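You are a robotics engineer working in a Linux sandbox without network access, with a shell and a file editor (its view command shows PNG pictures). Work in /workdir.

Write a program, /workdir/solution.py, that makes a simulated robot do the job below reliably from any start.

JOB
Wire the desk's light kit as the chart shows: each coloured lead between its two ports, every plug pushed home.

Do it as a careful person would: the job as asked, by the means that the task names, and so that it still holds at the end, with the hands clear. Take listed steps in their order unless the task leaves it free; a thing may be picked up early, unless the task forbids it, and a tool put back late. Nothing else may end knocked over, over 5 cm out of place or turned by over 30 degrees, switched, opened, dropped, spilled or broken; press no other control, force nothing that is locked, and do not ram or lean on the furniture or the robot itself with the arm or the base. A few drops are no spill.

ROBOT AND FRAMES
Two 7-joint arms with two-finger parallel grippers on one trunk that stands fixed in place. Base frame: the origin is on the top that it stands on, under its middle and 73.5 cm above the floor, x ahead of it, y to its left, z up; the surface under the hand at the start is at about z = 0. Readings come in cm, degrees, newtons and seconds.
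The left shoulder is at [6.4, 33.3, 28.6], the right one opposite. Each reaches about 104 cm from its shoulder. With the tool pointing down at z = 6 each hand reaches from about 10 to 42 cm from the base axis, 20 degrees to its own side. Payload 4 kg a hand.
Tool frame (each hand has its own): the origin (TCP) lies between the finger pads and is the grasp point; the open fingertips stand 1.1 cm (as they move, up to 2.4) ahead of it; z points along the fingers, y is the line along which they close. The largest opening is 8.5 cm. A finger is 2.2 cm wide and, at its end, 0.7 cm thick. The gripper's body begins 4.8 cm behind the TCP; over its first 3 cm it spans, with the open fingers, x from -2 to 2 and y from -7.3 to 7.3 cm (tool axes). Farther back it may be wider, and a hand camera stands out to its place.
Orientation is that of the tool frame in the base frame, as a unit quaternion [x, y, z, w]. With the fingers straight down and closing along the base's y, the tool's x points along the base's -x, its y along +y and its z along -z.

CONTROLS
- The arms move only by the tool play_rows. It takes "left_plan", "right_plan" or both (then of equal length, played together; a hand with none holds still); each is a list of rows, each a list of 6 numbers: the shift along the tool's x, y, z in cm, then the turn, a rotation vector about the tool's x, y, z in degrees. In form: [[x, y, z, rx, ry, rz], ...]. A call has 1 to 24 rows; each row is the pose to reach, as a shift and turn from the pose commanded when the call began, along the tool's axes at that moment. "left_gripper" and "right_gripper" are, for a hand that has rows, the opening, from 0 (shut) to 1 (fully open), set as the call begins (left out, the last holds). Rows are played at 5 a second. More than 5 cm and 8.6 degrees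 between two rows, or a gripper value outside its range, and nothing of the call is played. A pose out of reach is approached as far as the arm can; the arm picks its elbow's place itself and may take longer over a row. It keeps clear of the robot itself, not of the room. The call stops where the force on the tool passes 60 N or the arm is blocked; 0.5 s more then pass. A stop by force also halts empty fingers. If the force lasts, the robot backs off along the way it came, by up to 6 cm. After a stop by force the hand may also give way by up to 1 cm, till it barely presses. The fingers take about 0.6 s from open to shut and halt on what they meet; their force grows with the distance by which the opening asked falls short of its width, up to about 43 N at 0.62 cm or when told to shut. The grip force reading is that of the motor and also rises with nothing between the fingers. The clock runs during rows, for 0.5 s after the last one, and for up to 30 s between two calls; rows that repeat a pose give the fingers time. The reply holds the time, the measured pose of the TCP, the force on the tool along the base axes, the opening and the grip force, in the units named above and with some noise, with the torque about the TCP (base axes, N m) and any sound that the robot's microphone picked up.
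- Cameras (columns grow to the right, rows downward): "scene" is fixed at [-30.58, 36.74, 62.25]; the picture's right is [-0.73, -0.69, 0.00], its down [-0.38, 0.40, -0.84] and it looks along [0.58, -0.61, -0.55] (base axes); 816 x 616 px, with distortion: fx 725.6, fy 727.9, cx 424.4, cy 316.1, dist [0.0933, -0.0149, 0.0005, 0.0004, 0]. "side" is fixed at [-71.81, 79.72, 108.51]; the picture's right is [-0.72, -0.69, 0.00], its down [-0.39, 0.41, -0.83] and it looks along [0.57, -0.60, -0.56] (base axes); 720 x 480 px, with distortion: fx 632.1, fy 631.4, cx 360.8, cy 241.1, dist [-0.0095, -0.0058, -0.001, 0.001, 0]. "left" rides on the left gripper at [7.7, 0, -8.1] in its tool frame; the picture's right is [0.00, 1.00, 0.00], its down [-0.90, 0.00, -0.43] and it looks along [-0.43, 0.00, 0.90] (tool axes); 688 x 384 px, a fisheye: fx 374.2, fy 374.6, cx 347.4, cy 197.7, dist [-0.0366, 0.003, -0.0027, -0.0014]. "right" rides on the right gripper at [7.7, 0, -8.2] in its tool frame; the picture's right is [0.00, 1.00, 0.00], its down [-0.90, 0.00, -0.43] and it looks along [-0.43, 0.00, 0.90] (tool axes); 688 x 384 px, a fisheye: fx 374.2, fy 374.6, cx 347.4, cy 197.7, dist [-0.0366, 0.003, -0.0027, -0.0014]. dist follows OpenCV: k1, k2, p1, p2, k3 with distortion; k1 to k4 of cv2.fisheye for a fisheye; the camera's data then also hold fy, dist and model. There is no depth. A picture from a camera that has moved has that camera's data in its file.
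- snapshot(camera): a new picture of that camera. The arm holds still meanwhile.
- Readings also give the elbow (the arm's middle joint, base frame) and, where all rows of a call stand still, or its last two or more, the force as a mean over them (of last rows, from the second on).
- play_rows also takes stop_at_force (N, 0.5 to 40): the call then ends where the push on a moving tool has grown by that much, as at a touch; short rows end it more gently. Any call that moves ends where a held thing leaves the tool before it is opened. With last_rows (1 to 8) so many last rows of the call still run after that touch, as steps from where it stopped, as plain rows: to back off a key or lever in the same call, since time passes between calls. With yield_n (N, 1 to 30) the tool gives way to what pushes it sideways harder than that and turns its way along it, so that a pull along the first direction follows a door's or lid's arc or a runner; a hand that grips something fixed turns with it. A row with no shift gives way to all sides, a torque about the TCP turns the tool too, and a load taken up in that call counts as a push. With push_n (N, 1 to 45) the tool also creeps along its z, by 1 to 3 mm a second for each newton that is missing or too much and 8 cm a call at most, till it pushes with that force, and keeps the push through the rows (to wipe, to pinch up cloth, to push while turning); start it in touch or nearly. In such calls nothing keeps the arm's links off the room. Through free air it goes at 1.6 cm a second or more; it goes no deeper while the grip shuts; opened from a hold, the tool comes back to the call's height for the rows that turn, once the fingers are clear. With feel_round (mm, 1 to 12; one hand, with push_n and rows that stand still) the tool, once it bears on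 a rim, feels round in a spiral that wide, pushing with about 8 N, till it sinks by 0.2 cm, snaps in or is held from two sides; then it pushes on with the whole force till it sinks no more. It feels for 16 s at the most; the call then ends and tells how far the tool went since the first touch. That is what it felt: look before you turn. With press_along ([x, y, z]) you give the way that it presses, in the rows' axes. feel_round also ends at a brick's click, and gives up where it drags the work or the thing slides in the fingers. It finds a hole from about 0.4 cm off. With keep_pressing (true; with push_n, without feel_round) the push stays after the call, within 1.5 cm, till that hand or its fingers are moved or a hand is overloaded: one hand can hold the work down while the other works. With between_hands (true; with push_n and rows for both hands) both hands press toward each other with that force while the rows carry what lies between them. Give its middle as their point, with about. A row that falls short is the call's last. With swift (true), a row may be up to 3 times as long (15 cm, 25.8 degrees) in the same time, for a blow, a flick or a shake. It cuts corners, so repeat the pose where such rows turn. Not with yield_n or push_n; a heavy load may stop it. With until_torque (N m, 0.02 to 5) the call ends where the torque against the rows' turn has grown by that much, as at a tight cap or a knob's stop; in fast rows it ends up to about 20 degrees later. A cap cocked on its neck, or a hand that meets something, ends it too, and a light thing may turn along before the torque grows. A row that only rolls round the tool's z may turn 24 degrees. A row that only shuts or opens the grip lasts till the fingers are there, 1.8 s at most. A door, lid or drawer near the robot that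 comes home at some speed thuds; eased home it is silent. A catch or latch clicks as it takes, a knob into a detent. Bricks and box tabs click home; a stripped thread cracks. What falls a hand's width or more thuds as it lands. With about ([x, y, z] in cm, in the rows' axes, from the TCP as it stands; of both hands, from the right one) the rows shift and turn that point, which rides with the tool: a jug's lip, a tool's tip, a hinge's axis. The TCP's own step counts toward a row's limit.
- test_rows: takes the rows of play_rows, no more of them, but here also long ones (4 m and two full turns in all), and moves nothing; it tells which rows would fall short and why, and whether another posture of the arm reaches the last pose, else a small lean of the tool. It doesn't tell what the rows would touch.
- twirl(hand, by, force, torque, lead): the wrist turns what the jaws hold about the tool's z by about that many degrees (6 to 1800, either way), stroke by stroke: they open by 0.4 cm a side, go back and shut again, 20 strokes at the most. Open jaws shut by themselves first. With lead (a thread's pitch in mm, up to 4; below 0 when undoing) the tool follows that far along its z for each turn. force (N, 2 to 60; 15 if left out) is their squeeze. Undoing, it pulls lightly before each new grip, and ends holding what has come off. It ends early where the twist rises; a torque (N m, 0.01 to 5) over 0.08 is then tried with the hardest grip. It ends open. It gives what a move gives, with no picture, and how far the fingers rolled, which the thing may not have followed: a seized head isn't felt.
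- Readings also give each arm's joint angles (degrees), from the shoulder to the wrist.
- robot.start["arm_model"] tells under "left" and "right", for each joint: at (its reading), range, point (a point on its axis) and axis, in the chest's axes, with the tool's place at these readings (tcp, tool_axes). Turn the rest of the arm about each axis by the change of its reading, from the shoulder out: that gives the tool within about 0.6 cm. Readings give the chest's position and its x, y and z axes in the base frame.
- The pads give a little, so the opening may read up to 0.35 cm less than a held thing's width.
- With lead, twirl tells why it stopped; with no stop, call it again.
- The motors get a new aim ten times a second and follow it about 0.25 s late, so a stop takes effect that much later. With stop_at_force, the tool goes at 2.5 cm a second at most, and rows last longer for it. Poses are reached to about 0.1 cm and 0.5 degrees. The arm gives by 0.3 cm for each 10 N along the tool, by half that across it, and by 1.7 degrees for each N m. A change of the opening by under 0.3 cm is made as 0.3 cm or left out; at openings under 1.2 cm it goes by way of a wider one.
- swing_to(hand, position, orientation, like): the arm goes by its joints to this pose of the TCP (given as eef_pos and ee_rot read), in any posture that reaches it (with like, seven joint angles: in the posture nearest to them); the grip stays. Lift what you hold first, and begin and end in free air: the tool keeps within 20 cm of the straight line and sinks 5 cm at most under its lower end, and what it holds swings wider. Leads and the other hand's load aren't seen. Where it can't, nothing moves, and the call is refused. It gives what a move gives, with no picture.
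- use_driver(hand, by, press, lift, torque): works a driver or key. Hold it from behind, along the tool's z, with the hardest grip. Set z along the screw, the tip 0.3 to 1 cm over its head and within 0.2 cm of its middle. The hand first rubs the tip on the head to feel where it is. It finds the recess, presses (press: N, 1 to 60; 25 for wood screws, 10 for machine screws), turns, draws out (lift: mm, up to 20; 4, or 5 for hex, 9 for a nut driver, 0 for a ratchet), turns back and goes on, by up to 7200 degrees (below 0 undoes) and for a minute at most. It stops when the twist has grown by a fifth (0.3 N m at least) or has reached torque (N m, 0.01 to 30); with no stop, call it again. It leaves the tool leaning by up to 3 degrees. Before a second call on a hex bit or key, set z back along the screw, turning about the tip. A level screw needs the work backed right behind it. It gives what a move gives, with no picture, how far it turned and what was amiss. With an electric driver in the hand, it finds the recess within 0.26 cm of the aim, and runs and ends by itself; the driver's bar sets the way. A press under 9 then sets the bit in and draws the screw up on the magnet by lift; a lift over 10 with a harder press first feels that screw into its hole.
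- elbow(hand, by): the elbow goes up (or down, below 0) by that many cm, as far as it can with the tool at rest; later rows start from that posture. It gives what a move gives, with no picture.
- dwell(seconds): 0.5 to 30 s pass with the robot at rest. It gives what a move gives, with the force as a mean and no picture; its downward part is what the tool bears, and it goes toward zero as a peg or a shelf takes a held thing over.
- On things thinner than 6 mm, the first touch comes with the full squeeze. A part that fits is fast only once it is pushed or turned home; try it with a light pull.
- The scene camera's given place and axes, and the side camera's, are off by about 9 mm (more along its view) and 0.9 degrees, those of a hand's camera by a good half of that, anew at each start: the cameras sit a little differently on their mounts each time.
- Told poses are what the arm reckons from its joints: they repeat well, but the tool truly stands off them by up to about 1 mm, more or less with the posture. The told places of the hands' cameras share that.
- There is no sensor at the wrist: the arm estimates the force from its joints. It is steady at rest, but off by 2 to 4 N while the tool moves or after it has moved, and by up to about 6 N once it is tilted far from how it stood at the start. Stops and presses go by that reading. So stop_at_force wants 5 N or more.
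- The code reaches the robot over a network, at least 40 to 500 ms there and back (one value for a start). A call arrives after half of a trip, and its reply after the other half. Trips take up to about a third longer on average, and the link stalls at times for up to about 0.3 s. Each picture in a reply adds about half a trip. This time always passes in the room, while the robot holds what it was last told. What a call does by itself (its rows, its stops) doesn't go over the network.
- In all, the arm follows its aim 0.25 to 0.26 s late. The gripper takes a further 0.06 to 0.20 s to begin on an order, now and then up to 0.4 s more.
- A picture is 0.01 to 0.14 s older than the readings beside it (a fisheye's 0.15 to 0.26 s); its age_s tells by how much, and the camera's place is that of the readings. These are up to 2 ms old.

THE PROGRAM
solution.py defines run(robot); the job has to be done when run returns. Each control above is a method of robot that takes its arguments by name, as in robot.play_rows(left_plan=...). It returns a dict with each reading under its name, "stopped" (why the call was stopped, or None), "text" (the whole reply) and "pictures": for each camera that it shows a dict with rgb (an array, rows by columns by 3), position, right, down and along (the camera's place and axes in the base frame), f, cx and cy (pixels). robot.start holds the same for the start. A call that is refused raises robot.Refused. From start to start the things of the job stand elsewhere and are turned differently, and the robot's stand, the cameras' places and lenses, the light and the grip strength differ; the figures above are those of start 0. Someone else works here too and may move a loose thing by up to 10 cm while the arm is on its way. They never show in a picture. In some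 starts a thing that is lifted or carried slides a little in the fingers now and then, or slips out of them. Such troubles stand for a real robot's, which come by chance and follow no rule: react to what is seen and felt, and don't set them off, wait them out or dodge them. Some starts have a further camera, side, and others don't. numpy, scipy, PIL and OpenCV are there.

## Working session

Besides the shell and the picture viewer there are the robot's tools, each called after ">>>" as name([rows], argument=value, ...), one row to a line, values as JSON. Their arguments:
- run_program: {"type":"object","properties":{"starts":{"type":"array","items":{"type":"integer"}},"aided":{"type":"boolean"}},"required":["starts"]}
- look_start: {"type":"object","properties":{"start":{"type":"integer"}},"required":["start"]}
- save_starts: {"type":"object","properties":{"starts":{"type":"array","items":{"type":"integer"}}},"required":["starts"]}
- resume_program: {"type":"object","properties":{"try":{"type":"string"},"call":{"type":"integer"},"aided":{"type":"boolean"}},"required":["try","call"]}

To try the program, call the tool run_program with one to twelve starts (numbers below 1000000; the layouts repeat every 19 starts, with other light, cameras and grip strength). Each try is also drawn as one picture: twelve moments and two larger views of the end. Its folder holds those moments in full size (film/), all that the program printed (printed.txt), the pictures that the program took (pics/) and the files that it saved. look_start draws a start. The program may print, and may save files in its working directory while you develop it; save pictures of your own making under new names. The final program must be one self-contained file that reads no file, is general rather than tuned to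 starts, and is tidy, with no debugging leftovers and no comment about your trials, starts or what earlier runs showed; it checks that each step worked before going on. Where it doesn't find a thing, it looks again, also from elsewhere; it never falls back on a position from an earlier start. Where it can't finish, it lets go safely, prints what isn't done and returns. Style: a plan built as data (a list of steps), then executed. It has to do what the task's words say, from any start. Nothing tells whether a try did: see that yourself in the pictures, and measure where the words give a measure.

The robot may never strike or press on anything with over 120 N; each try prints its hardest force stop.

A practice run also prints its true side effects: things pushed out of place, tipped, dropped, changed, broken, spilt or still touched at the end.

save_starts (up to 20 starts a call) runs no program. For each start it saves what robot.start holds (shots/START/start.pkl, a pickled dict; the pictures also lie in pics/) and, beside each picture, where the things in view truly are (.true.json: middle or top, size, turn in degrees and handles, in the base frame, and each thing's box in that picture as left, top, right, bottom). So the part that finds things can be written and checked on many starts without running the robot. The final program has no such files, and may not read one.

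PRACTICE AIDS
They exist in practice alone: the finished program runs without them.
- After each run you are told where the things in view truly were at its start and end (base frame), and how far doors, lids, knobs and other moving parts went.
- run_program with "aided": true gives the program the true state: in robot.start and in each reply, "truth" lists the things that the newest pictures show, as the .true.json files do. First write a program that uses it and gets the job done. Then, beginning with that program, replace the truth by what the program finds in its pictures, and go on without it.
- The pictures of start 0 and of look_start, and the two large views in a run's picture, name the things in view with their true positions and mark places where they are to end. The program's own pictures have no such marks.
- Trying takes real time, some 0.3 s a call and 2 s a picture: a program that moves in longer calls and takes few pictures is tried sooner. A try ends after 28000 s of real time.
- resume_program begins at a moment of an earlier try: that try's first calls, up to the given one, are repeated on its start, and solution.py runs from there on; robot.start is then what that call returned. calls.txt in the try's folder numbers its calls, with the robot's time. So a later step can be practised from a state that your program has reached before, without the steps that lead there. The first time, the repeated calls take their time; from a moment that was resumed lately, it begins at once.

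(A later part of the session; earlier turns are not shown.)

>>> run_program(starts=[381,400,393,396,397,385,391,395,380,382,383,384])

```text
start 381: the program ran to its end; ended at 876 s after 357 calls; force stops 0; side effects: none; picture: runs/024_start381/film.png
truly, at the start (base frame, cm): black lead middle [13.1, -7.1, 0.3]; black plug middle [14.0, 5.4, 0.6], turned -9.0 degrees; black plug middle [17.6, -18.7, 0.6], turned -154.0 degrees; red lead middle [15.7, 3.5, 0.3]; red plug middle [19.4, 15.6, 0.7], turned -22.0 degrees; red plug middle [17.2, -8.6, 0.7], turned -168.0 degrees; yellow lead middle [27.4, -17.5, 0.3]; yellow plug middle [30.0, -5.3, 0.7], turned -16.0 degrees; yellow plug middle [30.3, -29.7, 0.7], turned -162.0 degrees; blue lead middle [25.9, -26.1, 0.4]; blue plug middle [28.1, -13.7, 0.7], turned -13.0 degrees; blue plug middle [29.0, -38.2, 0.7], turned -161.0 degrees; amber bulb middle [41.5, -51.3, 4.7], turned -90.0 degrees; white bulb middle [33.5, -51.3, 4.7], turned -90.0 degrees; end cap middle [42.5, -57.8, 1.4], turned -90.0 degrees; amber bulb middle [25.5, -51.3, 4.7], turned -90.0 degrees
truly, at the end (base frame, cm): black lead middle [23.9, 11.4, 2.8]; black plug middle [31.0, 16.0, 3.7], turned -90.0 degrees; black plug middle [31.0, 7.2, 3.7], turned -90.0 degrees; red lead middle [24.1, -3.2, 3.0]; red plug middle [31.0, 1.2, 3.7], turned -90.0 degrees; red plug middle [31.0, -6.5, 3.7], turned -90.0 degrees; yellow lead middle [24.1, -16.5, 2.8]; yellow plug middle [31.0, -11.0, 3.7], turned -90.0 degrees; yellow plug middle [31.0, -22.0, 3.7], turned -90.0 degrees; blue lead middle [24.3, -21.8, 3.0]; blue plug middle [31.0, -15.5, 3.7], turned -90.0 degrees; blue plug middle [31.0, -28.1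, 3.6], turned -90.0 degrees; amber bulb middle [25.5, -51.3, 4.7], turned -90.0 degrees; white bulb middle [33.5, -51.3, 4.7], turned -90.0 degrees; white bulb middle [17.5, -51.3, 4.7], turned -90.0 degrees; amber bulb middle [41.5, -51.3, 4.7], turned -90.0 degrees
All four leads are wired as the chart shows, with every plug home.

start 400: the program ran to its end; ended at 657 s after 304 calls; force stops 0; side effects: none; picture: runs/024_start400/film.png
truly, at the start (base frame, cm): black lead middle [13.1, -7.1, 0.3]; black plug middle [14.0, 5.4, 0.6], turned -9.0 degrees; black plug middle [17.6, -18.7, 0.6], turned -154.0 degrees; red lead middle [15.7, 3.5, 0.3]; red plug middle [19.4, 15.6, 0.7], turned -22.0 degrees; red plug middle [17.2, -8.6, 0.7], turned -168.0 degrees; yellow lead middle [27.4, -17.6, 0.3]; yellow plug middle [30.0, -5.3, 0.7], turned -16.0 degrees; yellow plug middle [30.3, -29.7, 0.7], turned -162.0 degrees; blue lead middle [25.9, -26.1, 0.4]; blue plug middle [28.1, -13.8, 0.7], turned -13.0 degrees; blue plug middle [29.0, -38.2, 0.7], turned -161.0 degrees; white bulb middle [33.5, -51.3, 4.7], turned -90.0 degrees; amber bulb middle [41.5, -51.3, 4.7], turned -90.0 degrees; amber bulb middle [25.5, -51.3, 4.7], turned -90.0 degrees; white bulb middle [17.5, -51.3, 4.7], turned -90.0 degrees
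truly, at the end (base frame, cm): black lead middle [23.9, 11.6, 2.9]; black plug middle [31.0, 16.0, 3.7], turned -90.0 degrees; black plug middle [31.0, 7.2, 3.7], turned -90.0 degrees; red lead middle [24.0, -3.2, 2.9]; red plug middle [31.0, 1.2, 3.6], turned -90.0 degrees; red plug middle [31.0, -6.5, 3.7], turned -90.0 degrees; yellow lead middle [24.1, -16.5, 2.9]; yellow plug middle [31.0, -11.0, 3.7], turned -90.0 degrees; yellow plug middle [31.0, -22.0, 3.7], turned -90.0 degrees; blue lead middle [24.3, -21.8, 3.1]; blue plug middle [31.0, -15.5, 3.7], turned -90.0 degrees; blue plug middle [31.0, -28.1, 3.7], turned -90.0 degrees; amber bulb middle [25.5, -51.3, 4.7], turned -90.0 degrees; white bulb middle [33.5, -51.3, 4.7], turned -90.0 degrees; white bulb middle [17.5, -51.3, 4.7], turned -90.0 degrees; amber bulb middle [41.5, -51.3, 4.7], turned -90.0 degrees
All four leads are wired as the chart shows, with every plug home.

start 393: the program ran to its end; ended at 522 s after 254 calls; force stops 0; side effects: none; picture: runs/024_start393/film.png
truly, at the start (base frame, cm): black lead middle [15.0, -2.2, 1.0]; black plug middle [17.3, 10.0, 0.6], turned -15.0 degrees; black plug middle [18.0, -14.3, 0.6], turned -161.0 degrees; red lead middle [18.3, 5.2, 0.3]; red plug middle [20.4, 17.7, 0.7], turned -15.0 degrees; red plug middle [21.2, -6.7, 0.7], turned -161.0 degrees; yellow lead middle [14.8, -17.8, 0.3]; yellow plug middle [14.9, -5.3, 0.7], turned -5.0 degrees; yellow plug middle [20.1, -29.2, 0.7], turned -151.0 degrees; blue lead middle [25.4, -22.5, 0.3]; blue plug middle [30.1, -10.9, 0.7], turned -27.0 degrees; blue plug middle [26.2, -35.0, 0.7], turned -172.0 degrees; amber bulb middle [41.5, -51.3, 4.7],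 turned -90.0 degrees; white bulb middle [33.5, -51.3, 4.7], turned -90.0 degrees; end cap middle [42.5, -57.8, 1.4], turned -90.0 degrees; amber bulb middle [25.5, -51.3, 4.7], turned -90.0 degrees
truly, at the end (base frame, cm): black lead middle [23.9, 11.7, 3.8]; black plug middle [31.0, 16.0, 3.7], turned -90.0 degrees; black plug middle [31.0, 7.2, 3.7], turned -90.0 degrees; red lead middle [24.0, -3.4, 2.9]; red plug middle [31.0, 1.2, 3.7], turned -90.0 degrees; red plug middle [31.0, -6.5, 3.7], turned -90.0 degrees; yellow lead middle [24.1, -16.5, 3.0]; yellow plug middle [31.0, -11.0, 3.7], turned -90.0 degrees; yellow plug middle [31.0, -22.0, 3.7], turned -90.0 degrees; blue lead middle [24.4, -21.8, 2.7]; blue plug middle [31.0, -15.5, 3.7], turned -90.0 degrees; blue plug middle [31.0, -28.1, 3.6], turned -90.0 degrees; amber bulb middle [25.5, -51.3, 4.7], turned -90.0 degrees; white bulb middle [33.5, -51.3, 4.7], turned -90.0 degrees; white bulb middle [17.5, -51.3, 4.7], turned -90.0 degrees; amber bulb middle [41.5, -51.3, 4.7], turned -90.0 degrees
All four leads are wired as the chart shows, with every plug home.

start 396: the program ran to its end; ended at 552 s after 266 calls; force stops 0; side effects: none; picture: runs/024_start396/film.png
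truly, at the start (base frame, cm): black lead middle [14.4, 2.3, 0.3]; black plug middle [15.3, 14.7, 0.6], turned -9.0 degrees; black plug middle [18.9, -9.4, 0.6], turned -156.0 degrees; red lead middle [10.7, -3.3, 0.5]; red plug middle [18.2, 6.6, 0.7], turned -43.0 degrees; red plug middle [8.4, -15.5, 0.7], turned 173.0 degrees; yellow lead middle [13.2, -22.4, 0.3]; yellow plug middle [12.9, -9.9, 0.7], turned -3.0 degrees; yellow plug middle [18.7, -33.6, 0.7], turned -149.0 degrees; blue lead middle [24.7, -25.3, 0.3]; blue plug middle [25.5, -12.8, 0.7], turned -8.0 degrees; blue plug middle [29.4, -36.9, 0.7], turned -154.0 degrees; amber bulb middle [41.5, -51.3, 4.7], turned -90.0 degrees; white bulb middle [33.5, -51.3, 4.7], turned -90.0 degrees; amber bulb middle [25.5, -51.3, 4.7], turned -90.0 degrees; end cap middle [42.5, -57.8, 1.4], turned -90.0 degrees
truly, at the end (base frame, cm): black lead middle [23.9, 11.6, 2.5]; black plug middle [31.0, 16.0, 3.6], turned -90.0 degrees; black plug middle [31.0, 7.2, 3.6], turned -90.0 degrees; red lead middle [24.0, -3.0, 3.5]; red plug middle [31.0, 1.2, 3.7], turned -90.0 degrees; red plug middle [31.0, -6.5, 3.7], turned -90.0 degrees; yellow lead middle [24.1, -16.5, 3.0]; yellow plug middle [31.0, -11.0, 3.7], turned -90.0 degrees; yellow plug middle [31.0, -22.0, 3.7], turned -90.0 degrees; blue lead middle [24.4, -21.8, 2.8]; blue plug middle [31.0, -15.5, 3.7], turned -90.0 degrees; blue plug middle [31.0, -28.1, 3.7], turned -90.0 degrees; amber bulb middle [25.5, -51.3, 4.7], turned -90.0 degrees; white bulb middle [33.5, -51.3, 4.7], turned -90.0 degrees; white bulb middle [17.5, -51.3, 4.7], turned -90.0 degrees; amber bulb middle [41.5, -51.3, 4.7], turned -90.0 degrees
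All four leads are wired as the chart shows, with every plug home.

start 397: the program ran to its end; ended at 629 s after 300 calls; force stops 0; side effects: none; picture: runs/024_start397/film.png
truly, at the start (base frame, cm): black lead middle [26.3, 5.9, 0.3]; black plug middle [29.4, 18.0, 0.6], turned -16.0 degrees; black plug middle [29.0, -6.1, 0.6], turned -158.0 degrees; red lead middle [23.6, 10.8, 0.5]; red plug middle [22.0, 23.1, 0.7], turned 3.0 degrees; red plug middle [30.6, 0.4, 0.7], turned -142.0 degrees; yellow lead middle [13.1, -16.3, 0.3]; yellow plug middle [17.3, -4.6, 0.7], turned -24.0 degrees; yellow plug middle [14.4, -28.8, 0.7], turned -170.0 degrees; blue lead middle [23.4, -26.8, 0.3]; blue plug middle [26.4, -14.7, 0.7], turned -18.0 degrees; blue plug middle [25.9, -39.1, 0.7], turned -164.0 degrees; amber bulb middle [41.5, -51.3, 4.7], turned -90.0 degrees; white bulb middle [33.5, -51.3, 4.7], turned -90.0 degrees; end cap middle [42.5, -57.8, 1.4], turned -90.0 degrees; amber bulb middle [25.5, -51.3, 4.7], turned -90.0 degrees
truly, at the end (base frame, cm): black lead middle [23.9, 11.6, 2.8]; black plug middle [31.0, 16.0, 3.7], turned -90.0 degrees; black plug middle [31.0, 7.2, 3.7], turned -90.0 degrees; red lead middle [24.0, -2.5, 3.1]; red plug middle [31.0, 1.2, 3.7], turned -90.0 degrees; red plug middle [31.0, -6.5, 3.7], turned -90.0 degrees; yellow lead middle [24.1, -16.5, 3.1]; yellow plug middle [31.0, -11.0, 3.7], turned -90.0 degrees; yellow plug middle [31.0, -22.0, 3.7], turned -89.0 degrees; blue lead middle [24.4, -21.9, 2.9]; blue plug middle [31.0, -15.5, 3.7], turned -90.0 degrees; blue plug middle [31.0, -28.1, 3.7], turned -90.0 degrees; amber bulb middle [25.5, -51.3, 4.7], turned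 -90.0 degrees; white bulb middle [33.5, -51.3, 4.7], turned -90.0 degrees; white bulb middle [17.5, -51.3, 4.7], turned -90.0 degrees; amber bulb middle [41.5, -51.3, 4.7], turned -90.0 degrees
All four leads are wired as the chart shows, with every plug home.

start 385: the program ran to its end; ended at 635 s after 323 calls; force stops 0; side effects: none; picture: runs/024_start385/film.png
truly, at the start (base frame, cm): black lead middle [27.0, 7.1, 0.3]; black plug middle [30.0, 19.1, 0.6], turned -19.0 degrees; black plug middle [29.4, -5.2, 0.6], turned -164.0 degrees; red lead middle [12.8, -0.8, 0.3]; red plug middle [20.2, 9.3, 0.7], turned -41.0 degrees; red plug middle [10.4, -13.0, 0.7], turned 174.0 degrees; yellow lead middle [21.3, -19.4, 0.5]; yellow plug middle [19.2, -7.2, 0.7], turned 4.0 degrees; yellow plug middle [29.1, -29.1, 0.7], turned -135.0 degrees; blue lead middle [19.6, -22.7, 0.3]; blue plug middle [26.9, -12.5, 0.7], turned -38.0 degrees; blue plug middle [17.2, -35.0, 0.7], turned 175.0 degrees; amber bulb middle [41.5, -51.3, 4.7], turned -90.0 degrees; white bulb middle [33.5, -51.3, 4.7], turned -90.0 degrees; amber bulb middle [25.5, -51.3, 4.7], turned -90.0 degrees; bulb holder middle [29.5, -51.3, 1.3], turned -90.0 degrees
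truly, at the end (base frame, cm): black lead middle [23.9, 11.6, 3.1]; black plug middle [31.0, 16.0, 3.7], turned -90.0 degrees; black plug middle [31.0, 7.2, 3.8], turned -90.0 degrees; red lead middle [23.9, -2.6, 2.9]; red plug middle [31.0, 1.2, 3.7], turned -90.0 degrees; red plug middle [31.0, -6.5, 3.7], turned -90.0 degrees; yellow lead middle [24.1, -16.5, 2.9]; yellow plug middle [31.0, -11.0, 3.7], turned -90.0 degrees; yellow plug middle [31.0, -22.0, 3.7], turned -90.0 degrees; blue lead middle [24.4, -21.7, 2.7]; blue plug middle [31.0, -15.5, 3.7], turned -90.0 degrees; blue plug middle [31.0, -28.1, 3.6], turned -90.0 degrees; amber bulb middle [25.5, -51.3, 4.7], turned -90.0 degrees; white bulb middle [33.5, -51.3, 4.7], turned -90.0 degrees; white bulb middle [17.5, -51.3, 4.7], turned -90.0 degrees; amber bulb middle [41.5, -51.3, 4.7], turned -90.0 degrees
All four leads are wired as the chart shows, with every plug home.

start 391: the program ran to its end; ended at 670 s after 321 calls; force stops 0; side effects: none; picture: runs/024_start391/film.png
truly, at the start (base frame, cm): black lead middle [26.9, -3.0, 0.3]; black plug middle [30.6, 8.9, 0.6], turned -21.0 degrees; black plug middle [28.8, -15.3, 0.6], turned -167.0 degrees; red lead middle [17.5, -3.7, 0.3]; red plug middle [19.8, 8.6, 0.7], turned -15.0 degrees; red plug middle [20.7, -15.8, 0.7], turned -161.0 degrees; yellow lead middle [17.2, -35.7, 0.3]; yellow plug middle [21.8, -24.2, 0.7], turned -24.0 degrees; yellow plug middle [17.9, -48.1, 0.7], turned -171.0 degrees; blue lead middle [18.1, -29.3, 0.5]; blue plug middle [13.9, -17.5, 0.7], turned 14.0 degrees; blue plug middle [26.9, -38.3, 0.7], turned -133.0 degrees; amber bulb middle [41.5, -61.3, 4.7],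 turned -90.0 degrees; white bulb middle [33.5, -61.3, 4.7], turned -90.0 degrees; end cap middle [42.5, -67.8, 1.4], turned -90.0 degrees; amber bulb middle [25.5, -61.3, 4.7], turned -90.0 degrees
truly, at the end (base frame, cm): black lead middle [23.9, 1.6, 3.0]; black plug middle [31.0, 6.0, 3.7], turned -90.0 degrees; black plug middle [31.0, -2.8, 3.7], turned -90.0 degrees; red lead middle [23.9, -12.7, 2.9]; red plug middle [31.0, -8.8, 3.7], turned -90.0 degrees; red plug middle [31.0, -16.5, 3.7], turned -90.0 degrees; yellow lead middle [24.1, -26.4, 3.1]; yellow plug middle [31.0, -21.0, 3.7], turned -90.0 degrees; yellow plug middle [31.0, -32.0, 3.7], turned -90.0 degrees; blue lead middle [24.4, -31.9, 2.9]; blue plug middle [31.0, -25.5, 3.7], turned -90.0 degrees; blue plug middle [31.0, -38.1, 3.7], turned -90.0 degrees; amber bulb middle [25.5, -61.3, 4.7], turned -90.0 degrees; white bulb middle [33.5, -61.3, 4.7], turned -90.0 degrees; white bulb middle [17.5, -61.3, 4.7], turned -90.0 degrees; amber bulb middle [41.5, -61.3, 4.7], turned -90.0 degrees
All four leads are wired as the chart shows, with every plug home.

start 395: the program ran to its end; ended at 637 s after 311 calls; force stops 0; side effects: none; picture: runs/024_start395/film.png
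truly, at the start (base frame, cm): black lead middle [21.9, -3.8, 0.3]; black plug middle [25.0, 8.3, 0.6], turned -19.0 degrees; black plug middle [24.3, -16.0, 0.6], turned -164.0 degrees; red lead middle [8.2, -7.5, 0.3]; red plug middle [7.9, 5.0, 0.7], turned -3.0 degrees; red plug middle [13.9, -18.7, 0.7], turned -149.0 degrees; yellow lead middle [16.1, -35.8, 0.3]; yellow plug middle [18.9, -23.6, 0.7], turned -17.0 degrees; yellow plug middle [18.9, -48.0, 0.7], turned -163.0 degrees; blue lead middle [22.5, -36.9, 0.3]; blue plug middle [24.8, -24.6, 0.7], turned -15.0 degrees; blue plug middle [25.7, -49.0, 0.7], turned -161.0 degrees; amber bulb middle [36.5, -61.3, 4.7], turned -90.0 degrees; white bulb middle [28.5, -61.3, 4.7], turned -90.0 degrees; amber bulb middle [20.5, -61.3, 4.7], turned -90.0 degrees; end cap middle [37.5, -67.8, 1.4], turned -90.0 degrees
truly, at the end (base frame, cm): black lead middle [18.9, 1.6, 3.0]; black plug middle [26.0, 6.0, 3.7], turned -90.0 degrees; black plug middle [26.0, -2.8, 3.7], turned -90.0 degrees; red lead middle [18.9, -12.9, 2.8]; red plug middle [26.0, -8.8, 3.7], turned -90.0 degrees; red plug middle [26.0, -16.5, 3.7], turned -90.0 degrees; yellow lead middle [19.1, -26.5, 2.9]; yellow plug middle [26.0, -21.0, 3.7], turned -90.0 degrees; yellow plug middle [26.0, -32.0, 3.7], turned -90.0 degrees; blue lead middle [19.4, -31.9, 2.7]; blue plug middle [26.0, -25.5, 3.7], turned -90.0 degrees; blue plug middle [26.0, -38.1, 3.7], turned -90.0 degrees; white bulb middle [28.5, -61.3, 4.7], turned -90.0 degrees; amber bulb middle [20.5, -61.3, 4.7], turned -90.0 degrees; amber bulb middle [36.5, -61.3, 4.7], turned -90.0 degrees; white bulb middle [12.5, -61.3, 4.7], turned -90.0 degrees
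All four leads are wired as the chart shows, with every plug home.

start 380: the program ran to its end; ended at 707 s after 329 calls; force stops 0; side effects: none; picture: runs/024_start380/film.png
truly, at the start (base frame, cm): black lead middle [15.4, -0.6, 0.3]; black plug middle [17.2, 11.8, 0.6], turned -13.0 degrees; black plug middle [19.2, -12.5, 0.6], turned -158.0 degrees; red lead middle [21.1, 1.2, 0.3]; red plug middle [23.9, 13.4, 0.7], turned -17.0 degrees; red plug middle [23.9, -11.0, 0.7], turned -163.0 degrees; yellow lead middle [18.2, -31.8, 0.3]; yellow plug middle [19.9, -19.5, 0.7], turned -12.0 degrees; yellow plug middle [22.0, -43.8, 0.7], turned -158.0 degrees; blue lead middle [26.5, -16.4, 0.3]; blue plug middle [29.9, -4.3, 0.7], turned -20.0 degrees; blue plug middle [28.6, -28.7, 0.7], turned -166.0 degrees; amber bulb middle [41.5, -56.3, 4.7], turned -90.0 degrees; white bulb middle [33.5, -56.3, 4.7], turned -90.0 degrees; amber bulb middle [25.5, -56.3, 4.7], turned -90.0 degrees; end cap middle [42.5, -62.8, 1.4], turned -90.0 degrees
truly, at the end (base frame, cm): black lead middle [23.9, 6.6, 3.0]; black plug middle [31.0, 11.0, 3.7], turned -90.0 degrees; black plug middle [31.0, 2.2, 3.7], turned -90.0 degrees; red lead middle [23.9, -7.6, 2.9]; red plug middle [31.0, -3.8, 3.7], turned -90.0 degrees; red plug middle [31.0, -11.5, 3.7], turned -90.0 degrees; yellow lead middle [24.1, -21.5, 3.0]; yellow plug middle [31.0, -16.0, 3.7], turned -90.0 degrees; yellow plug middle [31.0, -27.0, 3.7], turned -90.0 degrees; blue lead middle [24.4, -26.9, 2.8]; blue plug middle [31.0, -20.5, 3.7], turned -90.0 degrees; blue plug middle [31.0, -33.1, 3.7], turned -90.0 degrees; amber bulb middle [25.5, -56.3, 4.7],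 turned -90.0 degrees; white bulb middle [33.5, -56.3, 4.7], turned -90.0 degrees; white bulb middle [17.5, -56.3, 4.7], turned -90.0 degrees; amber bulb middle [41.5, -56.3, 4.7], turned -90.0 degrees
All four leads are wired as the chart shows, with every plug home.

start 382: the program ran to its end; ended at 635 s after 265 calls; force stops 0; side effects: none; picture: runs/024_start382/film.png
truly, at the start (base frame, cm): black lead middle [27.3, 5.8, 0.3]; black plug middle [29.4, 18.1, 0.6], turned -14.0 degrees; black plug middle [30.6, -6.2, 0.6], turned -160.0 degrees; red lead middle [11.0, -6.7, 0.4]; red plug middle [11.2, 5.8, 0.7], turned -5.0 degrees; red plug middle [16.3, -18.0, 0.7], turned -150.0 degrees; yellow lead middle [13.4, -20.1, 0.3]; yellow plug middle [18.4, -8.7, 0.7], turned -28.0 degrees; yellow plug middle [13.7, -32.6, 0.7], turned -174.0 degrees; blue lead middle [22.2, -24.7, 0.3]; blue plug middle [24.1, -12.3, 0.7], turned -13.0 degrees; blue plug middle [25.8, -36.6, 0.7], turned -159.0 degrees; amber bulb middle [41.5, -51.3, 4.7], turned -90.0 degrees; white bulb middle [33.5, -51.3, 4.7], turned -90.0 degrees; end cap middle [42.5, -57.8, 1.4], turned -90.0 degrees; amber bulb middle [25.5, -51.3, 4.7], turned -90.0 degrees
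truly, at the end (base frame, cm): black lead middle [23.9, 11.6, 3.0]; black plug middle [31.0, 16.0, 3.7], turned -90.0 degrees; black plug middle [31.0, 7.2, 3.7], turned -90.0 degrees; red lead middle [23.9, -2.7, 3.0]; red plug middle [31.0, 1.2, 3.7], turned -90.0 degrees; red plug middle [31.0, -6.5, 3.7], turned -90.0 degrees; yellow lead middle [24.1, -16.2, 3.0]; yellow plug middle [31.0, -11.0, 3.7], turned -90.0 degrees; yellow plug middle [31.0, -22.0, 3.7], turned -90.0 degrees; blue lead middle [24.4, -21.8, 2.8]; blue plug middle [31.0, -15.5, 3.7], turned -90.0 degrees; blue plug middle [31.0, -28.1, 3.7], turned -90.0 degrees; amber bulb middle [25.5, -51.3, 4.7], turned -90.0 degrees; white bulb middle [33.5, -51.3, 4.7], turned -90.0 degrees; white bulb middle [17.5, -51.3, 4.7], turned -90.0 degrees; amber bulb middle [41.5, -51.3, 4.7], turned -90.0 degrees
All four leads are wired as the chart shows, with every plug home.

start 383: the program ran to its end; ended at 597 s after 285 calls; force stops 0; side effects: none; picture: runs/024_start383/film.png
truly, at the start (base frame, cm): black lead middle [13.3, -5.2, 0.3]; black plug middle [14.6, 7.2, 0.6], turned -10.0 degrees; black plug middle [17.5, -16.9, 0.6], turned -156.0 degrees; red lead middle [18.7, 8.3, 0.3]; red plug middle [20.1, 20.7, 0.7], turned -11.0 degrees; red plug middle [22.6, -3.5, 0.7], turned -157.0 degrees; yellow lead middle [11.8, -18.1, 0.4]; yellow plug middle [15.9, -6.3, 0.7], turned -24.0 degrees; yellow plug middle [13.3, -30.5, 0.7], turned -169.0 degrees; blue lead middle [26.1, -25.0, 0.3]; blue plug middle [30.1, -13.2, 0.7], turned -23.0 degrees; blue plug middle [27.6, -37.4, 0.7], turned -169.0 degrees; amber bulb middle [41.5, -51.3, 4.7],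 turned -90.0 degrees; white bulb middle [33.5, -51.3, 4.7], turned -90.0 degrees; end cap middle [42.5, -57.8, 1.4], turned -90.0 degrees; amber bulb middle [25.5, -51.3, 4.7], turned -90.0 degrees
truly, at the end (base frame, cm): black lead middle [23.9, 11.6, 3.0]; black plug middle [31.0, 16.0, 3.7], turned -90.0 degrees; black plug middle [31.0, 7.2, 3.7], turned -90.0 degrees; red lead middle [23.9, -2.6, 2.9]; red plug middle [31.0, 1.2, 3.7], turned -90.0 degrees; red plug middle [31.0, -6.5, 3.7], turned -90.0 degrees; yellow lead middle [24.1, -16.2, 3.0]; yellow plug middle [31.0, -11.0, 3.7], turned -90.0 degrees; yellow plug middle [31.0, -22.0, 3.8], turned -90.0 degrees; blue lead middle [24.4, -21.9, 2.8]; blue plug middle [31.0, -15.5, 3.7], turned -90.0 degrees; blue plug middle [31.0, -28.1, 3.7], turned -90.0 degrees; amber bulb middle [25.5, -51.3, 4.7], turned -90.0 degrees; white bulb middle [33.5, -51.3, 4.7], turned -90.0 degrees; white bulb middle [17.5, -51.3, 4.7], turned -90.0 degrees; amber bulb middle [41.5, -51.3, 4.7], turned -90.0 degrees
All four leads are wired as the chart shows, with every plug home.

start 384: the program ran to its end; ended at 539 s after 261 calls; force stops 0; side effects: none; picture: runs/024_start384/film.png
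truly, at the start (base frame, cm): black lead middle [15.2, -5.8, 0.3]; black plug middle [23.5, 3.5, 0.6], turned -46.0 degrees; black plug middle [11.7, -17.8, 0.6], turned 168.0 degrees; red lead middle [9.0, -6.1, 0.3]; red plug middle [16.2, 4.1, 0.7], turned -40.0 degrees; red plug middle [6.9, -18.4, 0.7], turned 175.0 degrees; yellow lead middle [16.4, -16.0, 0.3]; yellow plug middle [19.4, -3.9, 0.7], turned -19.0 degrees; yellow plug middle [18.8, -28.3, 0.7], turned -164.0 degrees; blue lead middle [20.8, -25.4, 0.3]; blue plug middle [26.4, -14.7, 0.7], turned -33.0 degrees; blue plug middle [19.6, -38.1, 0.7], turned -179.0 degrees; amber bulb middle [41.5, -51.3, 4.7], turned -90.0 degrees; white bulb middle [33.5, -51.3, 4.7], turned -90.0 degrees; amber bulb middle [25.5, -51.3, 4.7], turned -90.0 degrees; end cap middle [42.5, -57.8, 1.4], turned -90.0 degrees
truly, at the end (base frame, cm): black lead middle [24.0, 11.9, 2.6]; black plug middle [31.0, 16.0, 3.7], turned -90.0 degrees; black plug middle [31.0, 7.2, 3.6], turned -90.0 degrees; red lead middle [23.9, -2.6, 3.0]; red plug middle [31.0, 1.2, 3.7], turned -90.0 degrees; red plug middle [31.0, -6.5, 3.7], turned -90.0 degrees; yellow lead middle [24.1, -16.5, 3.1]; yellow plug middle [31.0, -11.0, 3.7], turned -90.0 degrees; yellow plug middle [31.0, -22.0, 3.7], turned -90.0 degrees; blue lead middle [24.5, -21.0, 2.9]; blue plug middle [31.0, -15.5, 3.7], turned -90.0 degrees; blue plug middle [31.0, -28.1, 3.7], turned -90.0 degrees; amber bulb middle [25.5, -51.3, 4.7], turned -90.0 degrees; white bulb middle [33.5, -51.3, 4.7], turned -90.0 degrees; white bulb middle [17.5, -51.3, 4.7], turned -90.0 degrees; amber bulb middle [41.5, -51.3, 4.7], turned -90.0 degrees
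All four leads are wired as the chart shows, with every plug home.
```

```bash
cd /workdir && rm -rf old/src_024 && cp -r src old/src_024 && cp solution.py old/solution_024.py && python sm.py 024 | cut -c1-170 | grep -E '==|!!|NOCLICK|SHIFT|REFUSED' ; python sm.py 024_start381
```

```text
== 024_start380
 blu SHIFT cord 25,-15>16,-9 l 30,-4,69 R o1.7 |c -0.09
 blu SHIFT cord 21,-26>23,-28 l 23,-14,84 R o1.7 |c -0.19
 red SHIFT cord 19,-6>20,-8 r 22,-17,-65 R~ o1.7 |c 0.050
 red SHIFT cord 22,-16>26,-14 l 23,-20,-77 R o1.7 |c -0.14
== 024_start381
 blu SHIFT cord 25,-24>16,-19 l 28,-14,77 F~ o1.7 |c 0.050
 yel SHIFT cord 26,-17>20,-22 l 30,-5,71 R o1.7 |c 1.110
 red SHIFT>21,11 l 19,10,93 R~ o2.2
 red SHIFT>19,9 l 21,11,88 F o2.2
 red SHIFT cord 19,-0>18,-8 l 19,9,89 R~ o1.7 |c -0.24
 bla SHIFT cord 13,3>16,10 l 8,7,143 F~ o1.7 |c 0.050
== 024_start382
 bla SHIFT cord 26,6>19,3 l 29,18,75 R o1.7 |c 1.110
== 024_start383
 blu SHIFT cord 26,-32>23,-30 l 28,-38,-79 R~ o1.7 |c 0.100
 bla PAD r 12,19,116 R~ o3.1 |tilt -16.4 q0.9 |held x-0.03 z-0.16 p0.0 q0.96 |t0.85 |f0.37 |p0.5(-0.01,-0.38) NOCLICK |p-0.16(0.0,-0.36) NOCLICK |p-0.66(0.0,-0.4) NOCLICK
== 024_start384
 bla SHIFT cord 17,9>17,16 r 14,-0,-99 F o1.7 |c 1.110
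== 024_start385
 bla SHIFT cord 26,7>19,2 r 30,19,70 R o1.7 |c -0.14
 red SHIFT cord 18,3>19,1 l 20,9,51 R o1.7 |c -0.19
 red SHIFT cord 19,1>20,3 l 23,7,57 R~ o1.7 |c -0.09
 red SHIFT cord 22,5>18,-0 l 24,9,59 R o1.7 |c 0.200
== 024_start391
 yel SHIFT cord 19,-27>20,-25 l 17,-37,-98 F~ o1.7 |c -0.09
 yel SHIFT cord 19,-27>19,-24 l 21,-36,-84 F~ o1.7 |c -0.09
 yel SHIFT cord 18,-25>19,-28 l 19,-34,-86 F~ o1.7 |c -0.24
 bla SHIFT cord 25,-4>20,-0 r 29,-16,-76 F o1.7 |c 1.110
== 024_start393
 blu STRIP l 26,-35,-83 R~ o2.8 |tilt -12.2 q0.95 |t0.58 |p0.36 NOCLICK |p0.27 NOCLICK |p-0.7(0.02,-0.15)
== 024_start395
 bla SHIFT cord 20,-4>16,-5 l 25,8,70 F o1.7 |c 0.050
 blu SHIFT cord 22,-42>19,-42 l 26,-49,-71 R~ o1.7 |c 0.200
 yel SHIFT>19,-21 l 17,-18,61 R o2.2
== 024_start396
 red SHIFT cord 17,-1>27,-10 r 10,-10,-130 F~ o1.7 |c 0.150
== 024_start397
 bla SHIFT cord 26,1>18,2 l 29,18,73 F~ o1.7 |c 0.050
 bla SHIFT>18,3 l 22,-2,-81 R o2.5
 red SHIFT cord 20,-3>20,-6 r 18,10,100 R~ o1.7 |c -0.14
== 024_start400
 blu SHIFT cord 25,-23>16,-21 l 28,-14,77 R o1.7 |c 1.110
 yel SHIFT cord 25,-17>18,-20 l 30,-30,-72 F~ o1.7 |c 0.050
 red SHIFT cord 19,2>19,-5 l 19,10,91 F o1.7 |c 0.250
== 024_start381
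    0.166303678829113  [0.41, 0.12, 0.17, 0.31, 0.56, 0.01] ,  [ 32.55, -11.05, 0.06]  [ 0.29, -0.7 , -0.02, 0.26, -0.59, -0.06] ,  [ 32.48, -10.99, 0.06] 0.025103496896070072
 bla POWER USB l 18,-19,-64 R o3.1 |t0.46 |p-0.03
 blu SHIFT cord 25,-24>16,-19 l 28,-14,77 F~ o1.7 |c 0.050
 yel SHIFT cord 26,-17>20,-22 l 30,-5,71 R o1.7 |c 1.110
 yel DIMMER A l 26,-11,65 R o2.8 |t0.48 |p0.02
 yel SPOT l 23,-28,-70 R o2.8 |t0.51 |p0.0
 blu STRIP l 23,-32,-53 R o2.8 |t0.57 |p0.05
 blu DIMMER B l 20,-12,87 R o2.0 |t0.49 |p0.04
 red DIMMER IN l 17,-9,-78 R o2.8 |t0.45 |p-0.05
 red SHIFT>21,11 l 19,10,93 R~ o2.2
 red SHIFT>19,9 l 21,11,88 F o2.2
 red SHIFT cord 19,-0>18,-8 l 19,9,89 R~ o1.7 |c -0.24
 bla SHIFT cord 13,3>16,10 l 8,7,143 F~ o1.7 |c 0.050
 red POWER 12 V l 17,2,83 R o2.8 |t0.47 |p-0.03
 bla PAD r 10,14,129 R o3.1 |t0.48 |p-0.0
```

View /workdir/runs/024_start381/film.png

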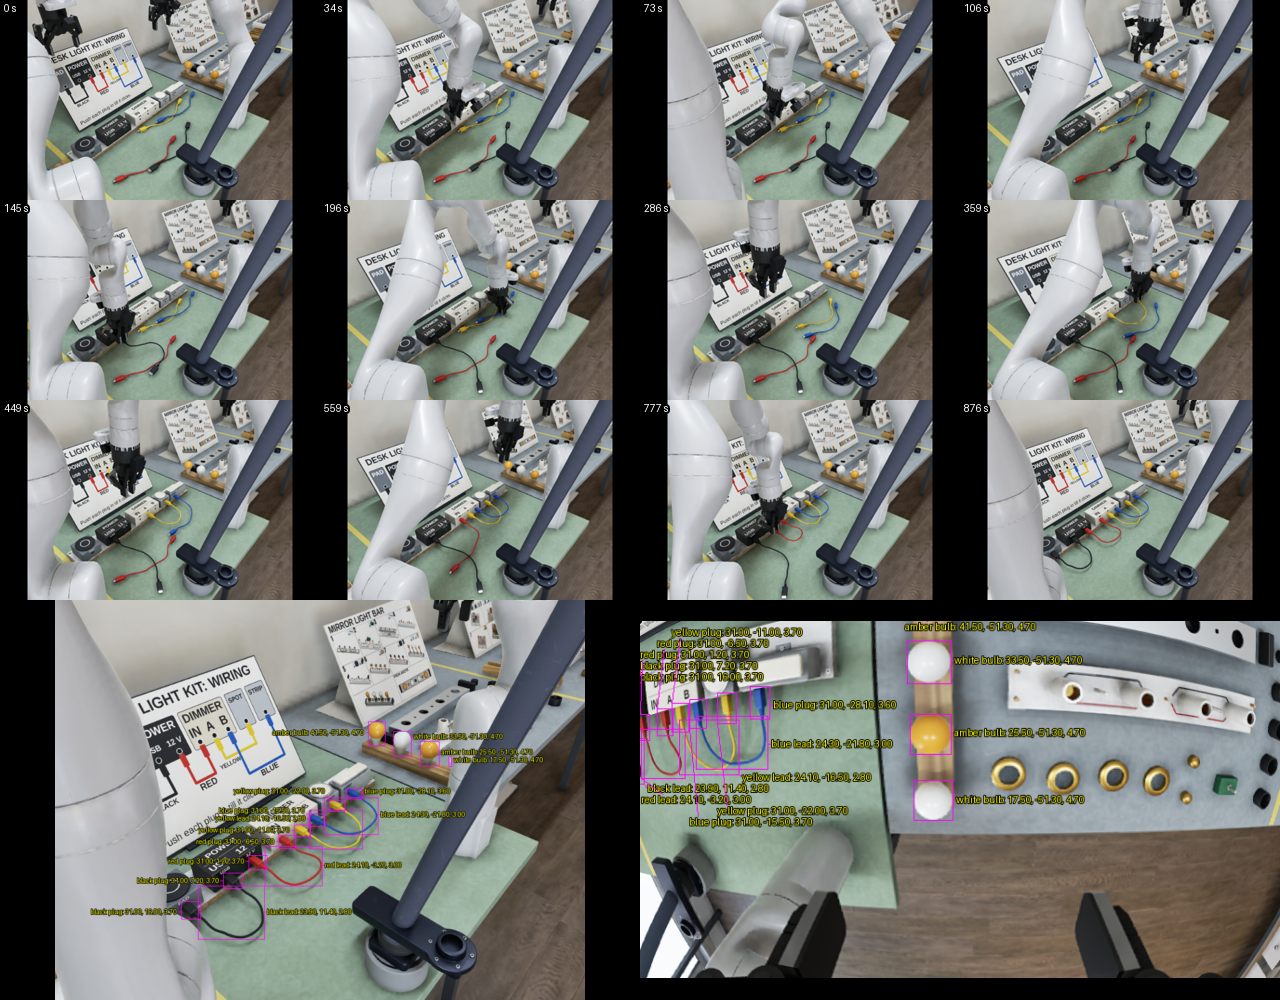

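```bash
cd /workdir && python sm.py 024_start383; awk '/CARRY black PAD/{f=1} f{print; n++} n>75{exit}' runs/024_start383/log.txt | cut -c1-230
```

```text
== 024_start383
    0.24948184055209235  [-0.05, -0.29, -0.62, 0.1 , 0.08, 0.33] ,  [ 32.44, -11.04, 0.04]  [ 0.47, 0.45, -0.85, -0.17, 0.01, 0.11] ,  [ 32.51, -10.94, 0.04] 0.0538106419137266
 red DIMMER IN l 23,-4,-68 R o2.8 |t0.43 |p-0.02
 red POWER 12 V l 18,10,95 R o2.3 |t0.48 |p-0.05
 blu SHIFT cord 26,-32>23,-30 l 28,-38,-79 R~ o1.7 |c 0.100
 blu STRIP l 22,-37,-99 R~ o2.8 |t0.58 |p-0.02
 blu DIMMER B l 29,-14,41 R~ o2.8 |t0.41 |p-0.04
 yel DIMMER A l 16,-6,66 R o2.8 |t0.51 |p0.0
 yel SPOT l 15,-26,-108 F~ o2.8 |held x0.1 z0.04 p0.0 q0.71 |t0.41 |p-0.27
 bla POWER USB l 17,-17,-66 R o3.1 |t0.4 |p-0.08
 bla PAD r 12,19,116 R~ o3.1 |tilt -16.4 q0.9 |held x-0.03 z-0.16 p0.0 q0.96 |t0.85 |f0.37 |p0.5(-0.01,-0.38) NOCLICK |p-0.16(0.0,-0.36) NOCLICK |p-0.66(0.0,-0.4) NOCLICK
 bla PAD r 29,18,25 R o3.1 |t0.43 |p-0.14
CARRY black PAD right [12.32 19.43  0.6 ] 116 grasp [12.73 18.6   2.66] [-0.13  0.26 -0.96] REV goal [30.08 16.06  5.76] None 1.9 3.1 0 [ 52.  36. -32. 106.  16.  29.  27.]
 step use left 484
      swing left [25.98 55.02 36.  ] [0.   0.02 0.04] [-75.  -1. -26.  98.  -1.  83.  49.] [-59.  -2. -10.  98.  -0.  83.  49.] None 493.7
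 step approach right 76
      play right 3 3.0999999999999996 [ 26.   -54.98  36.  ] [ 26.04 -54.94  36.01] F [-1.3, 2.9, 0.2] w 3.08 None  495.1
      swing right [13.89 16.23 30.  ] [-0.05  0.04 -0.04] [ 44.  23. -43.  88.   7.  60.  30.] [ 45.  23. -41.  88.   6.  60.  31.] None 500.2
      play right 6 None [13.89 16.23 11.27] [13.86 16.24 11.21] F [-1.0, 0.2, 0.6] w 3.08 None  502.1
 step take_aim right 502
    SHOT 46 take_aim []
    aim [0.2 0.1 0. ] -1.6 0.97
    tilt -16.4 [-0.02  0.04  0.21] 0.9
 step pinch right 502
      play right 3 None [12.74 19.04  9.12] [12.72 19.05  9.06] F [-0.3, 2.5, 0.4] w 3.08 None  503.7
      play right 17 None [12.67 19.21  3.13] [12.69 19.23  3.09] F [0.2, 1.7, 1.0] w 3.08 None  507.7
      play right 3 0 [12.67 19.21  3.13] [12.69 19.23  3.09] F [0.3, 1.7, 1.1] w 1.67 None  509.3
 step bring right 509
      play right 24 None [17.73 18.05  8.66] [17.73 18.06  8.62] F [-0.9, 2.0, -0.4] w 1.73 None  514.9
      play right 20 None [26.48 16.06  8.36] [26.48 16.04  8.32] F [-0.3, 1.7, -0.7] w 1.73 None  519.5
 step push_home right 520
    SHOT 47 line_up []
    held [-0.03 -0.   -0.16] [0. 0. 0.] 0.96 believed [27.39 16.04  6.29]
      play right 8 None [28.53 16.06  5.89] [28.52 16.09  5.87] F [-0.6, -0.1, 0.5] w 1.73 None  522.0
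      play right 13 None [31.33 16.06  5.89] [29.28 16.03  5.81] F [-1.0, 2.5, 0.1] w 1.67 None stopped in row 9 (right hand): the force on the tool changed by as much as was asked; the commanded pose now lies on the row's line, a
    touch 0.85 [-0.85 -0.03 -0.08]
      play right 5 None [29.28 16.03  5.81] [29.76 16.03  5.77] F [-0.6, 1.3, -1.0] w 1.67 None stopped in row 5 (right hand): it sank and bears again, or is held from two sides; the commanded pose is now the measured one 531.8
    felt 0.37 [-0.37 -0.03 -0.12]
      play right 13 None [31.43 16.03  5.77] [29.63 16.05  5.51] F [-25.9, -3.5, -0.3] w 1.67 None  535.0
    pushed 0.5 [-0.5  -0.01 -0.38] False
      play right 5 None [32.03 16.03  5.77] [30.29 16.06  5.53] F [-26.0, -2.9, -1.1] w 1.67 None  536.6
    pushed -0.16 [ 0.16  0.   -0.36] False
      play right 6 None [32.63 16.03  5.77] [30.79 16.06  5.49] F [-28.0, -2.3, 0.1] w 1.67 None  538.4
    pushed -0.66 [ 0.66  0.   -0.4 ] False
      play right 1 None [30.79 16.03  5.77] [30.75 16.06  5.46] F [-2.1, 3.4, -6.0] w 1.67 None  539.2
 step let_go right 539
      play right 3 3.0999999999999996 [30.79 16.03  5.77] [30.74 16.06  5.45] F [-0.2, 2.0, -0.4] w 3.12 None  541.0
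      play right 4 None [29.33 16.03 10.55] [29.39 16.06 10.59] F [-1.6, 1.5, -0.2] w 3.12 None  542.4
      play right 1 None [29.33 16.03 12.  ] [29.38 16.   11.97] F [-0.6, 0.8, -0.8] w 3.12 None  543.2
      play right 3 None [29.33 16.03 16.  ] [29.37 16.   16.05] F [0.1, 2.0, -0.6] w 3.12 None  544.5
 step survey right 544
      swing right [24.54  4.06 27.21] [-0.05 -0.01  0.04] [ 90.  16.  30.  97.  -4.  67. -59.] [ 88.  15.  27.  97.  -3.  67. -61.] None 546.3
      play right 3 8.5 [24.54  4.06 27.21] [24.49  4.07 27.21] F [-0.7, 1.7, -0.8] w 8.51 None  547.9
    SHOT 48 survey []
      swing right [ 24.56 -23.94  27.21] [-0.01 -0.01  0.03] [ 82. -22.  35. 127.  17.  69. -55.] [ 82. -22.  35. 127.  17.  69. -55.] None 550.5
    SHOT 49 survey []
   port PAD 0.01 1.34 False
   port POWER USB 0.85 -0.02 True
   port POWER 12 V 0.99 -0.08 True
   port DIMMER IN 0.99 -0.09 True
   port DIMMER A 0.96 -0.08 True
   port SPOT 0.97 -0.06 True
   port DIMMER B 0.99 -0.08 True
   port STRIP 0.99 -0.08 True
   cand black [28.52 17.63  0.6 ] 25 [0.83 0.84 0.86]
   cand black [28.87 17.8   0.6 ] -155 [0.79 0.79 0.51]
   cand black [21.73 34.89  0.6 ] 179 [0.75 0.23 0.  ]
   cand black [21.8  34.89  0.6 ] -1 [0.6 0.2 0. ]
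   cand black [0.28 4.02 0.6 ] -9 [0.6  0.38 0.  ]
   cand black [-1.42  4.19  0.6 ] 176 [0.56 0.12 0.  ]
   cand black [ 1.41 -2.24  0.6 ] -95 [0.5  0.33 0.  ]
   cand black [23.42 35.    0.6 ] -173 [0.5  0.35 0.  ]
  under {'black': set(), 'red': set(), 'yellow': set(), 'blue': {'yellow'}}
 step decide right 550
  rank black PAD [28.52 17.63  0.6 ] 25 0.84 harm 1.5 way 0.2
CARRY black PAD right [28.52 17.63  0.6 ] 25 grasp [28.13 17.45  2.52] [ 0.06  0.03 -1.  ] REV goal [30.58 16.06  5.62] None 0.4 3.1 0 [ 70.  40.   4.  85.   0.  52. -43.]
 step use right 550
 step approach right 550
      play right 3 3.0999999999999996 [ 24.56 -23.94  27.21] [ 24.55 -23.95  27.23] F [0.9, 2.5, 1.0] w 3.08 None  555.0
      swing right [27.56 17.18 11.49] [-0.02  0.01 -0.  ] [ 70.  40.   4.  85.   0.  52. -43.] [ 71.  41.   5.  85.  -0.  52. -42.] None 558.5
 step take_aim right 558
    SHOT 50 take_aim []
    aim [ 0.02 -0.16  0.  ] -0.3 0.99
    tilt 0.6 [0.03 0.02 0.22] 0.88
 step pinch right 558
      play right 2 None [27.77 17.11  8.5 ] [27.79 17.09  8.48] F [0.9, 2.7, 0.0] w 3.08 None  559.9
      play right 16 None [28.15 17.29  2.52] [28.11 17.28  2.49] F [-0.2, 2.1, 0.8] w 3.08 None  563.7
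      play right 3 0 [28.15 17.29  2.52] [28.11 17.29  2.54] F [0.6, 3.2, 2.9] w 1.73 None  565.3
```

```bash
cd /workdir && python sm.py 024_start393; awk '/CARRY blue STRIP/{f=1} f{print; n++} n>50{exit}' runs/024_start393/log.txt | cut -c1-230
```

```text
== 024_start393
    0.27037176994069323  [-0.24, 0.35, -0.07, 0.77, -0.36, -0.59] ,  [ 32.46, -10.97, -0.08]  [-0.28, 0.44, -0.2 , 0.1 , 0.46, -0.15] ,  [ 32.49, -11.09, -0.08] 0.06128236061404493
 red POWER 12 V r 20,18,75 R o2.8 |t0.58 |p0.06
 red DIMMER IN r 19,-10,-70 R o2.0 |t0.57 |p0.03
 bla POWER USB l 18,-14,-71 R o3.1 |t0.4 |p-0.06
 bla PAD r 16,21,94 R~ o3.1 |t0.45 |p-0.01
 blu STRIP l 26,-35,-83 R~ o2.8 |tilt -12.2 q0.95 |t0.58 |p0.36 NOCLICK |p0.27 NOCLICK |p-0.7(0.02,-0.15)
 blu DIMMER B l 28,-13,46 R~ o2.8 |t0.37 |p-0.1
 yel DIMMER A l 15,-5,85 R o2.8 |t0.44 |p-0.03
 yel SPOT l 20,-28,-85 R o2.3 |t0.55 |p-0.01
CARRY blue STRIP left [ 26.06 -34.94   0.7 ] -83 grasp [ 25.98 -34.3    2.62] [ 0.02 -0.17 -0.98] REV goal [ 30.32 -28.12   5.62] None 2.0 2.8 0 [69. 54. -7. 57.  5. 59.  8.]
 step use right 321
      swing right [ 26. -55.  36.] [-0. -0.  0.] [ 13.  -6.  55. 100.   5.  83.  42.] [ 12.  -6.  55. 100.   5.  84.  42.] None 331.2
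 step approach left 277
      play left 3 2.8 [25.98 55.   36.  ] [25.99 55.   35.97] F [-0.2, -1.7, -1.7] w 2.76 None  333.1
      swing left [ 26.49 -21.58  30.  ] [-0.05 -0.   -0.05] [63. 32. -9. 66.  3. 73. 12.] [ 62.  32. -10.  66.   4.  73.  11.] None 338.9
      play left 7 None [ 25.78 -32.75  11.49] [ 25.7  -32.75  11.41] F [-1.2, -2.2, -1.4] w 2.76 None  341.0
 step take_aim left 341
    SHOT 31 take_aim []
    aim [ 0.15 -0.06  0.  ] 0.7 0.99
    tilt -12.2 [-0.01  0.03  0.15] 0.95
 step pinch left 341
      play left 3 None [ 26.15 -34.64   8.89] [ 26.15 -34.63   8.91] F [-0.1, 0.0, -2.4] w 2.76 None  342.8
      play left 16 None [ 26.16 -34.69   2.89] [ 26.17 -34.66   2.84] F [1.1, -0.3, -0.8] w 2.76 None  346.6
      play left 3 0 [ 26.16 -34.69   2.89] [ 26.17 -34.66   2.84] F [1.1, -0.5, -1.0] w 1.36 None  348.2
 step bring left 348
      play left 24 None [ 26.6  -29.52   8.28] [ 26.58 -29.51   8.26] F [-0.7, -1.0, -2.8] w 1.36 None  353.6
      play left 4 None [ 26.72 -28.11   8.22] [ 26.7  -28.05   8.18] F [-1.7, -0.9, -1.9] w 1.36 None  354.9
 step push_home left 355
    SHOT 32 line_up []
    held [ 0.   -0.   -0.12] [0. 0. 0.] 0.97 believed [ 27.36 -28.04   6.31]
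      play left 8 None [ 28.7  -28.12   5.69] [ 28.7  -28.1    5.65] F [-0.2, -1.2, -0.5] w 1.36 None  357.3
      play left 13 None [ 31.5  -28.12   5.69] [ 29.72 -28.07   5.5 ] F [-2.2, -0.8, -3.6] w 1.36 None stopped in row 10 (left hand): the force on the tool changed by as much as was asked; the commanded pose now lies on the row's 
    touch 0.58 [-0.58  0.05 -0.19]
      play left 14 None [ 31.6  -28.07   5.5 ] [ 29.94 -28.11   5.55] F [-22.2, 7.0, 0.3] w 1.36 None  363.4
    pushed 0.36 [-0.36  0.01 -0.14] False
      play left 5 None [ 32.2  -28.07   5.5 ] [ 30.03 -28.12   5.6 ] F [-27.5, 8.0, 1.5] w 1.36 None  365.0
    pushed 0.27 [-0.27 -0.   -0.09] False
      play left 5 None [ 32.8  -28.07   5.5 ] [ 31.   -28.1    5.54] F [-25.4, 7.5, -0.8] w 1.36 snap  366.6
    pushed -0.7 [ 0.7   0.02 -0.15] True
      play left 1 None [ 31.   -28.07   5.5 ] [ 30.94 -28.09   5.53] F [-3.2, -1.4, -7.4] w 1.36 None  367.3
 step let_go left 367
      play left 3 2.8 [ 31.   -28.07   5.5 ] [ 30.94 -28.08   5.53] F [-0.8, -1.2, -2.8] w 2.76 None  369.6
      play left 4 None [ 30.13 -28.07  10.42] [ 30.11 -28.1   10.7 ] F [-1.9, 1.8, -2.4] w 2.76 None  371.0
      play left 1 None [ 30.13 -28.07  12.  ] [ 30.1  -28.13  12.23] F [-0.7, -0.4, -2.6] w 2.76 None  371.8
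      play left 4 None [ 30.11 -20.    16.  ] [ 30.05 -20.02  16.27] F [-0.3, -0.6, -2.5] w 2.76 None  373.2
 step survey left 373
      swing left [ 24.48 -23.97  27.21] [-0.    0.01  0.01] [ 76.  41.   4.  53.   2.  85. -73.] [ 76.  41.   5.  53.   2.  85. -73.] None 375.2
      play left 3 8.5 [ 24.48 -23.97  27.21] [ 24.49 -23.96  27.2 ] F [0.9, -0.4, -2.0] w 8.49 None  377.0
    SHOT 33 survey []
      swing left [24.52  4.03 27.21] [0.04 0.07 0.02] [ 47.   6. -16. 107.   7.  65. -65.] [ 48.   6. -14. 108.   6.  64. -65.] None 380.4
    SHOT 34 survey []
   port PAD 0.79 -0.04 True
   port POWER USB 0.85 -0.05 True
   port POWER 12 V 0.98 -0.09 True
   port DIMMER IN 0.98 -0.1 True
   port DIMMER A 0.07 -2.3 False
   port SPOT 0.07 -2.22 False
   port DIMMER B 0.07 -2.2 False
   port STRIP 0.96 -0.06 True
   cand yellow [ 20.05 -29.09   0.7 ] -62 [0.96 0.99 0.97]
```

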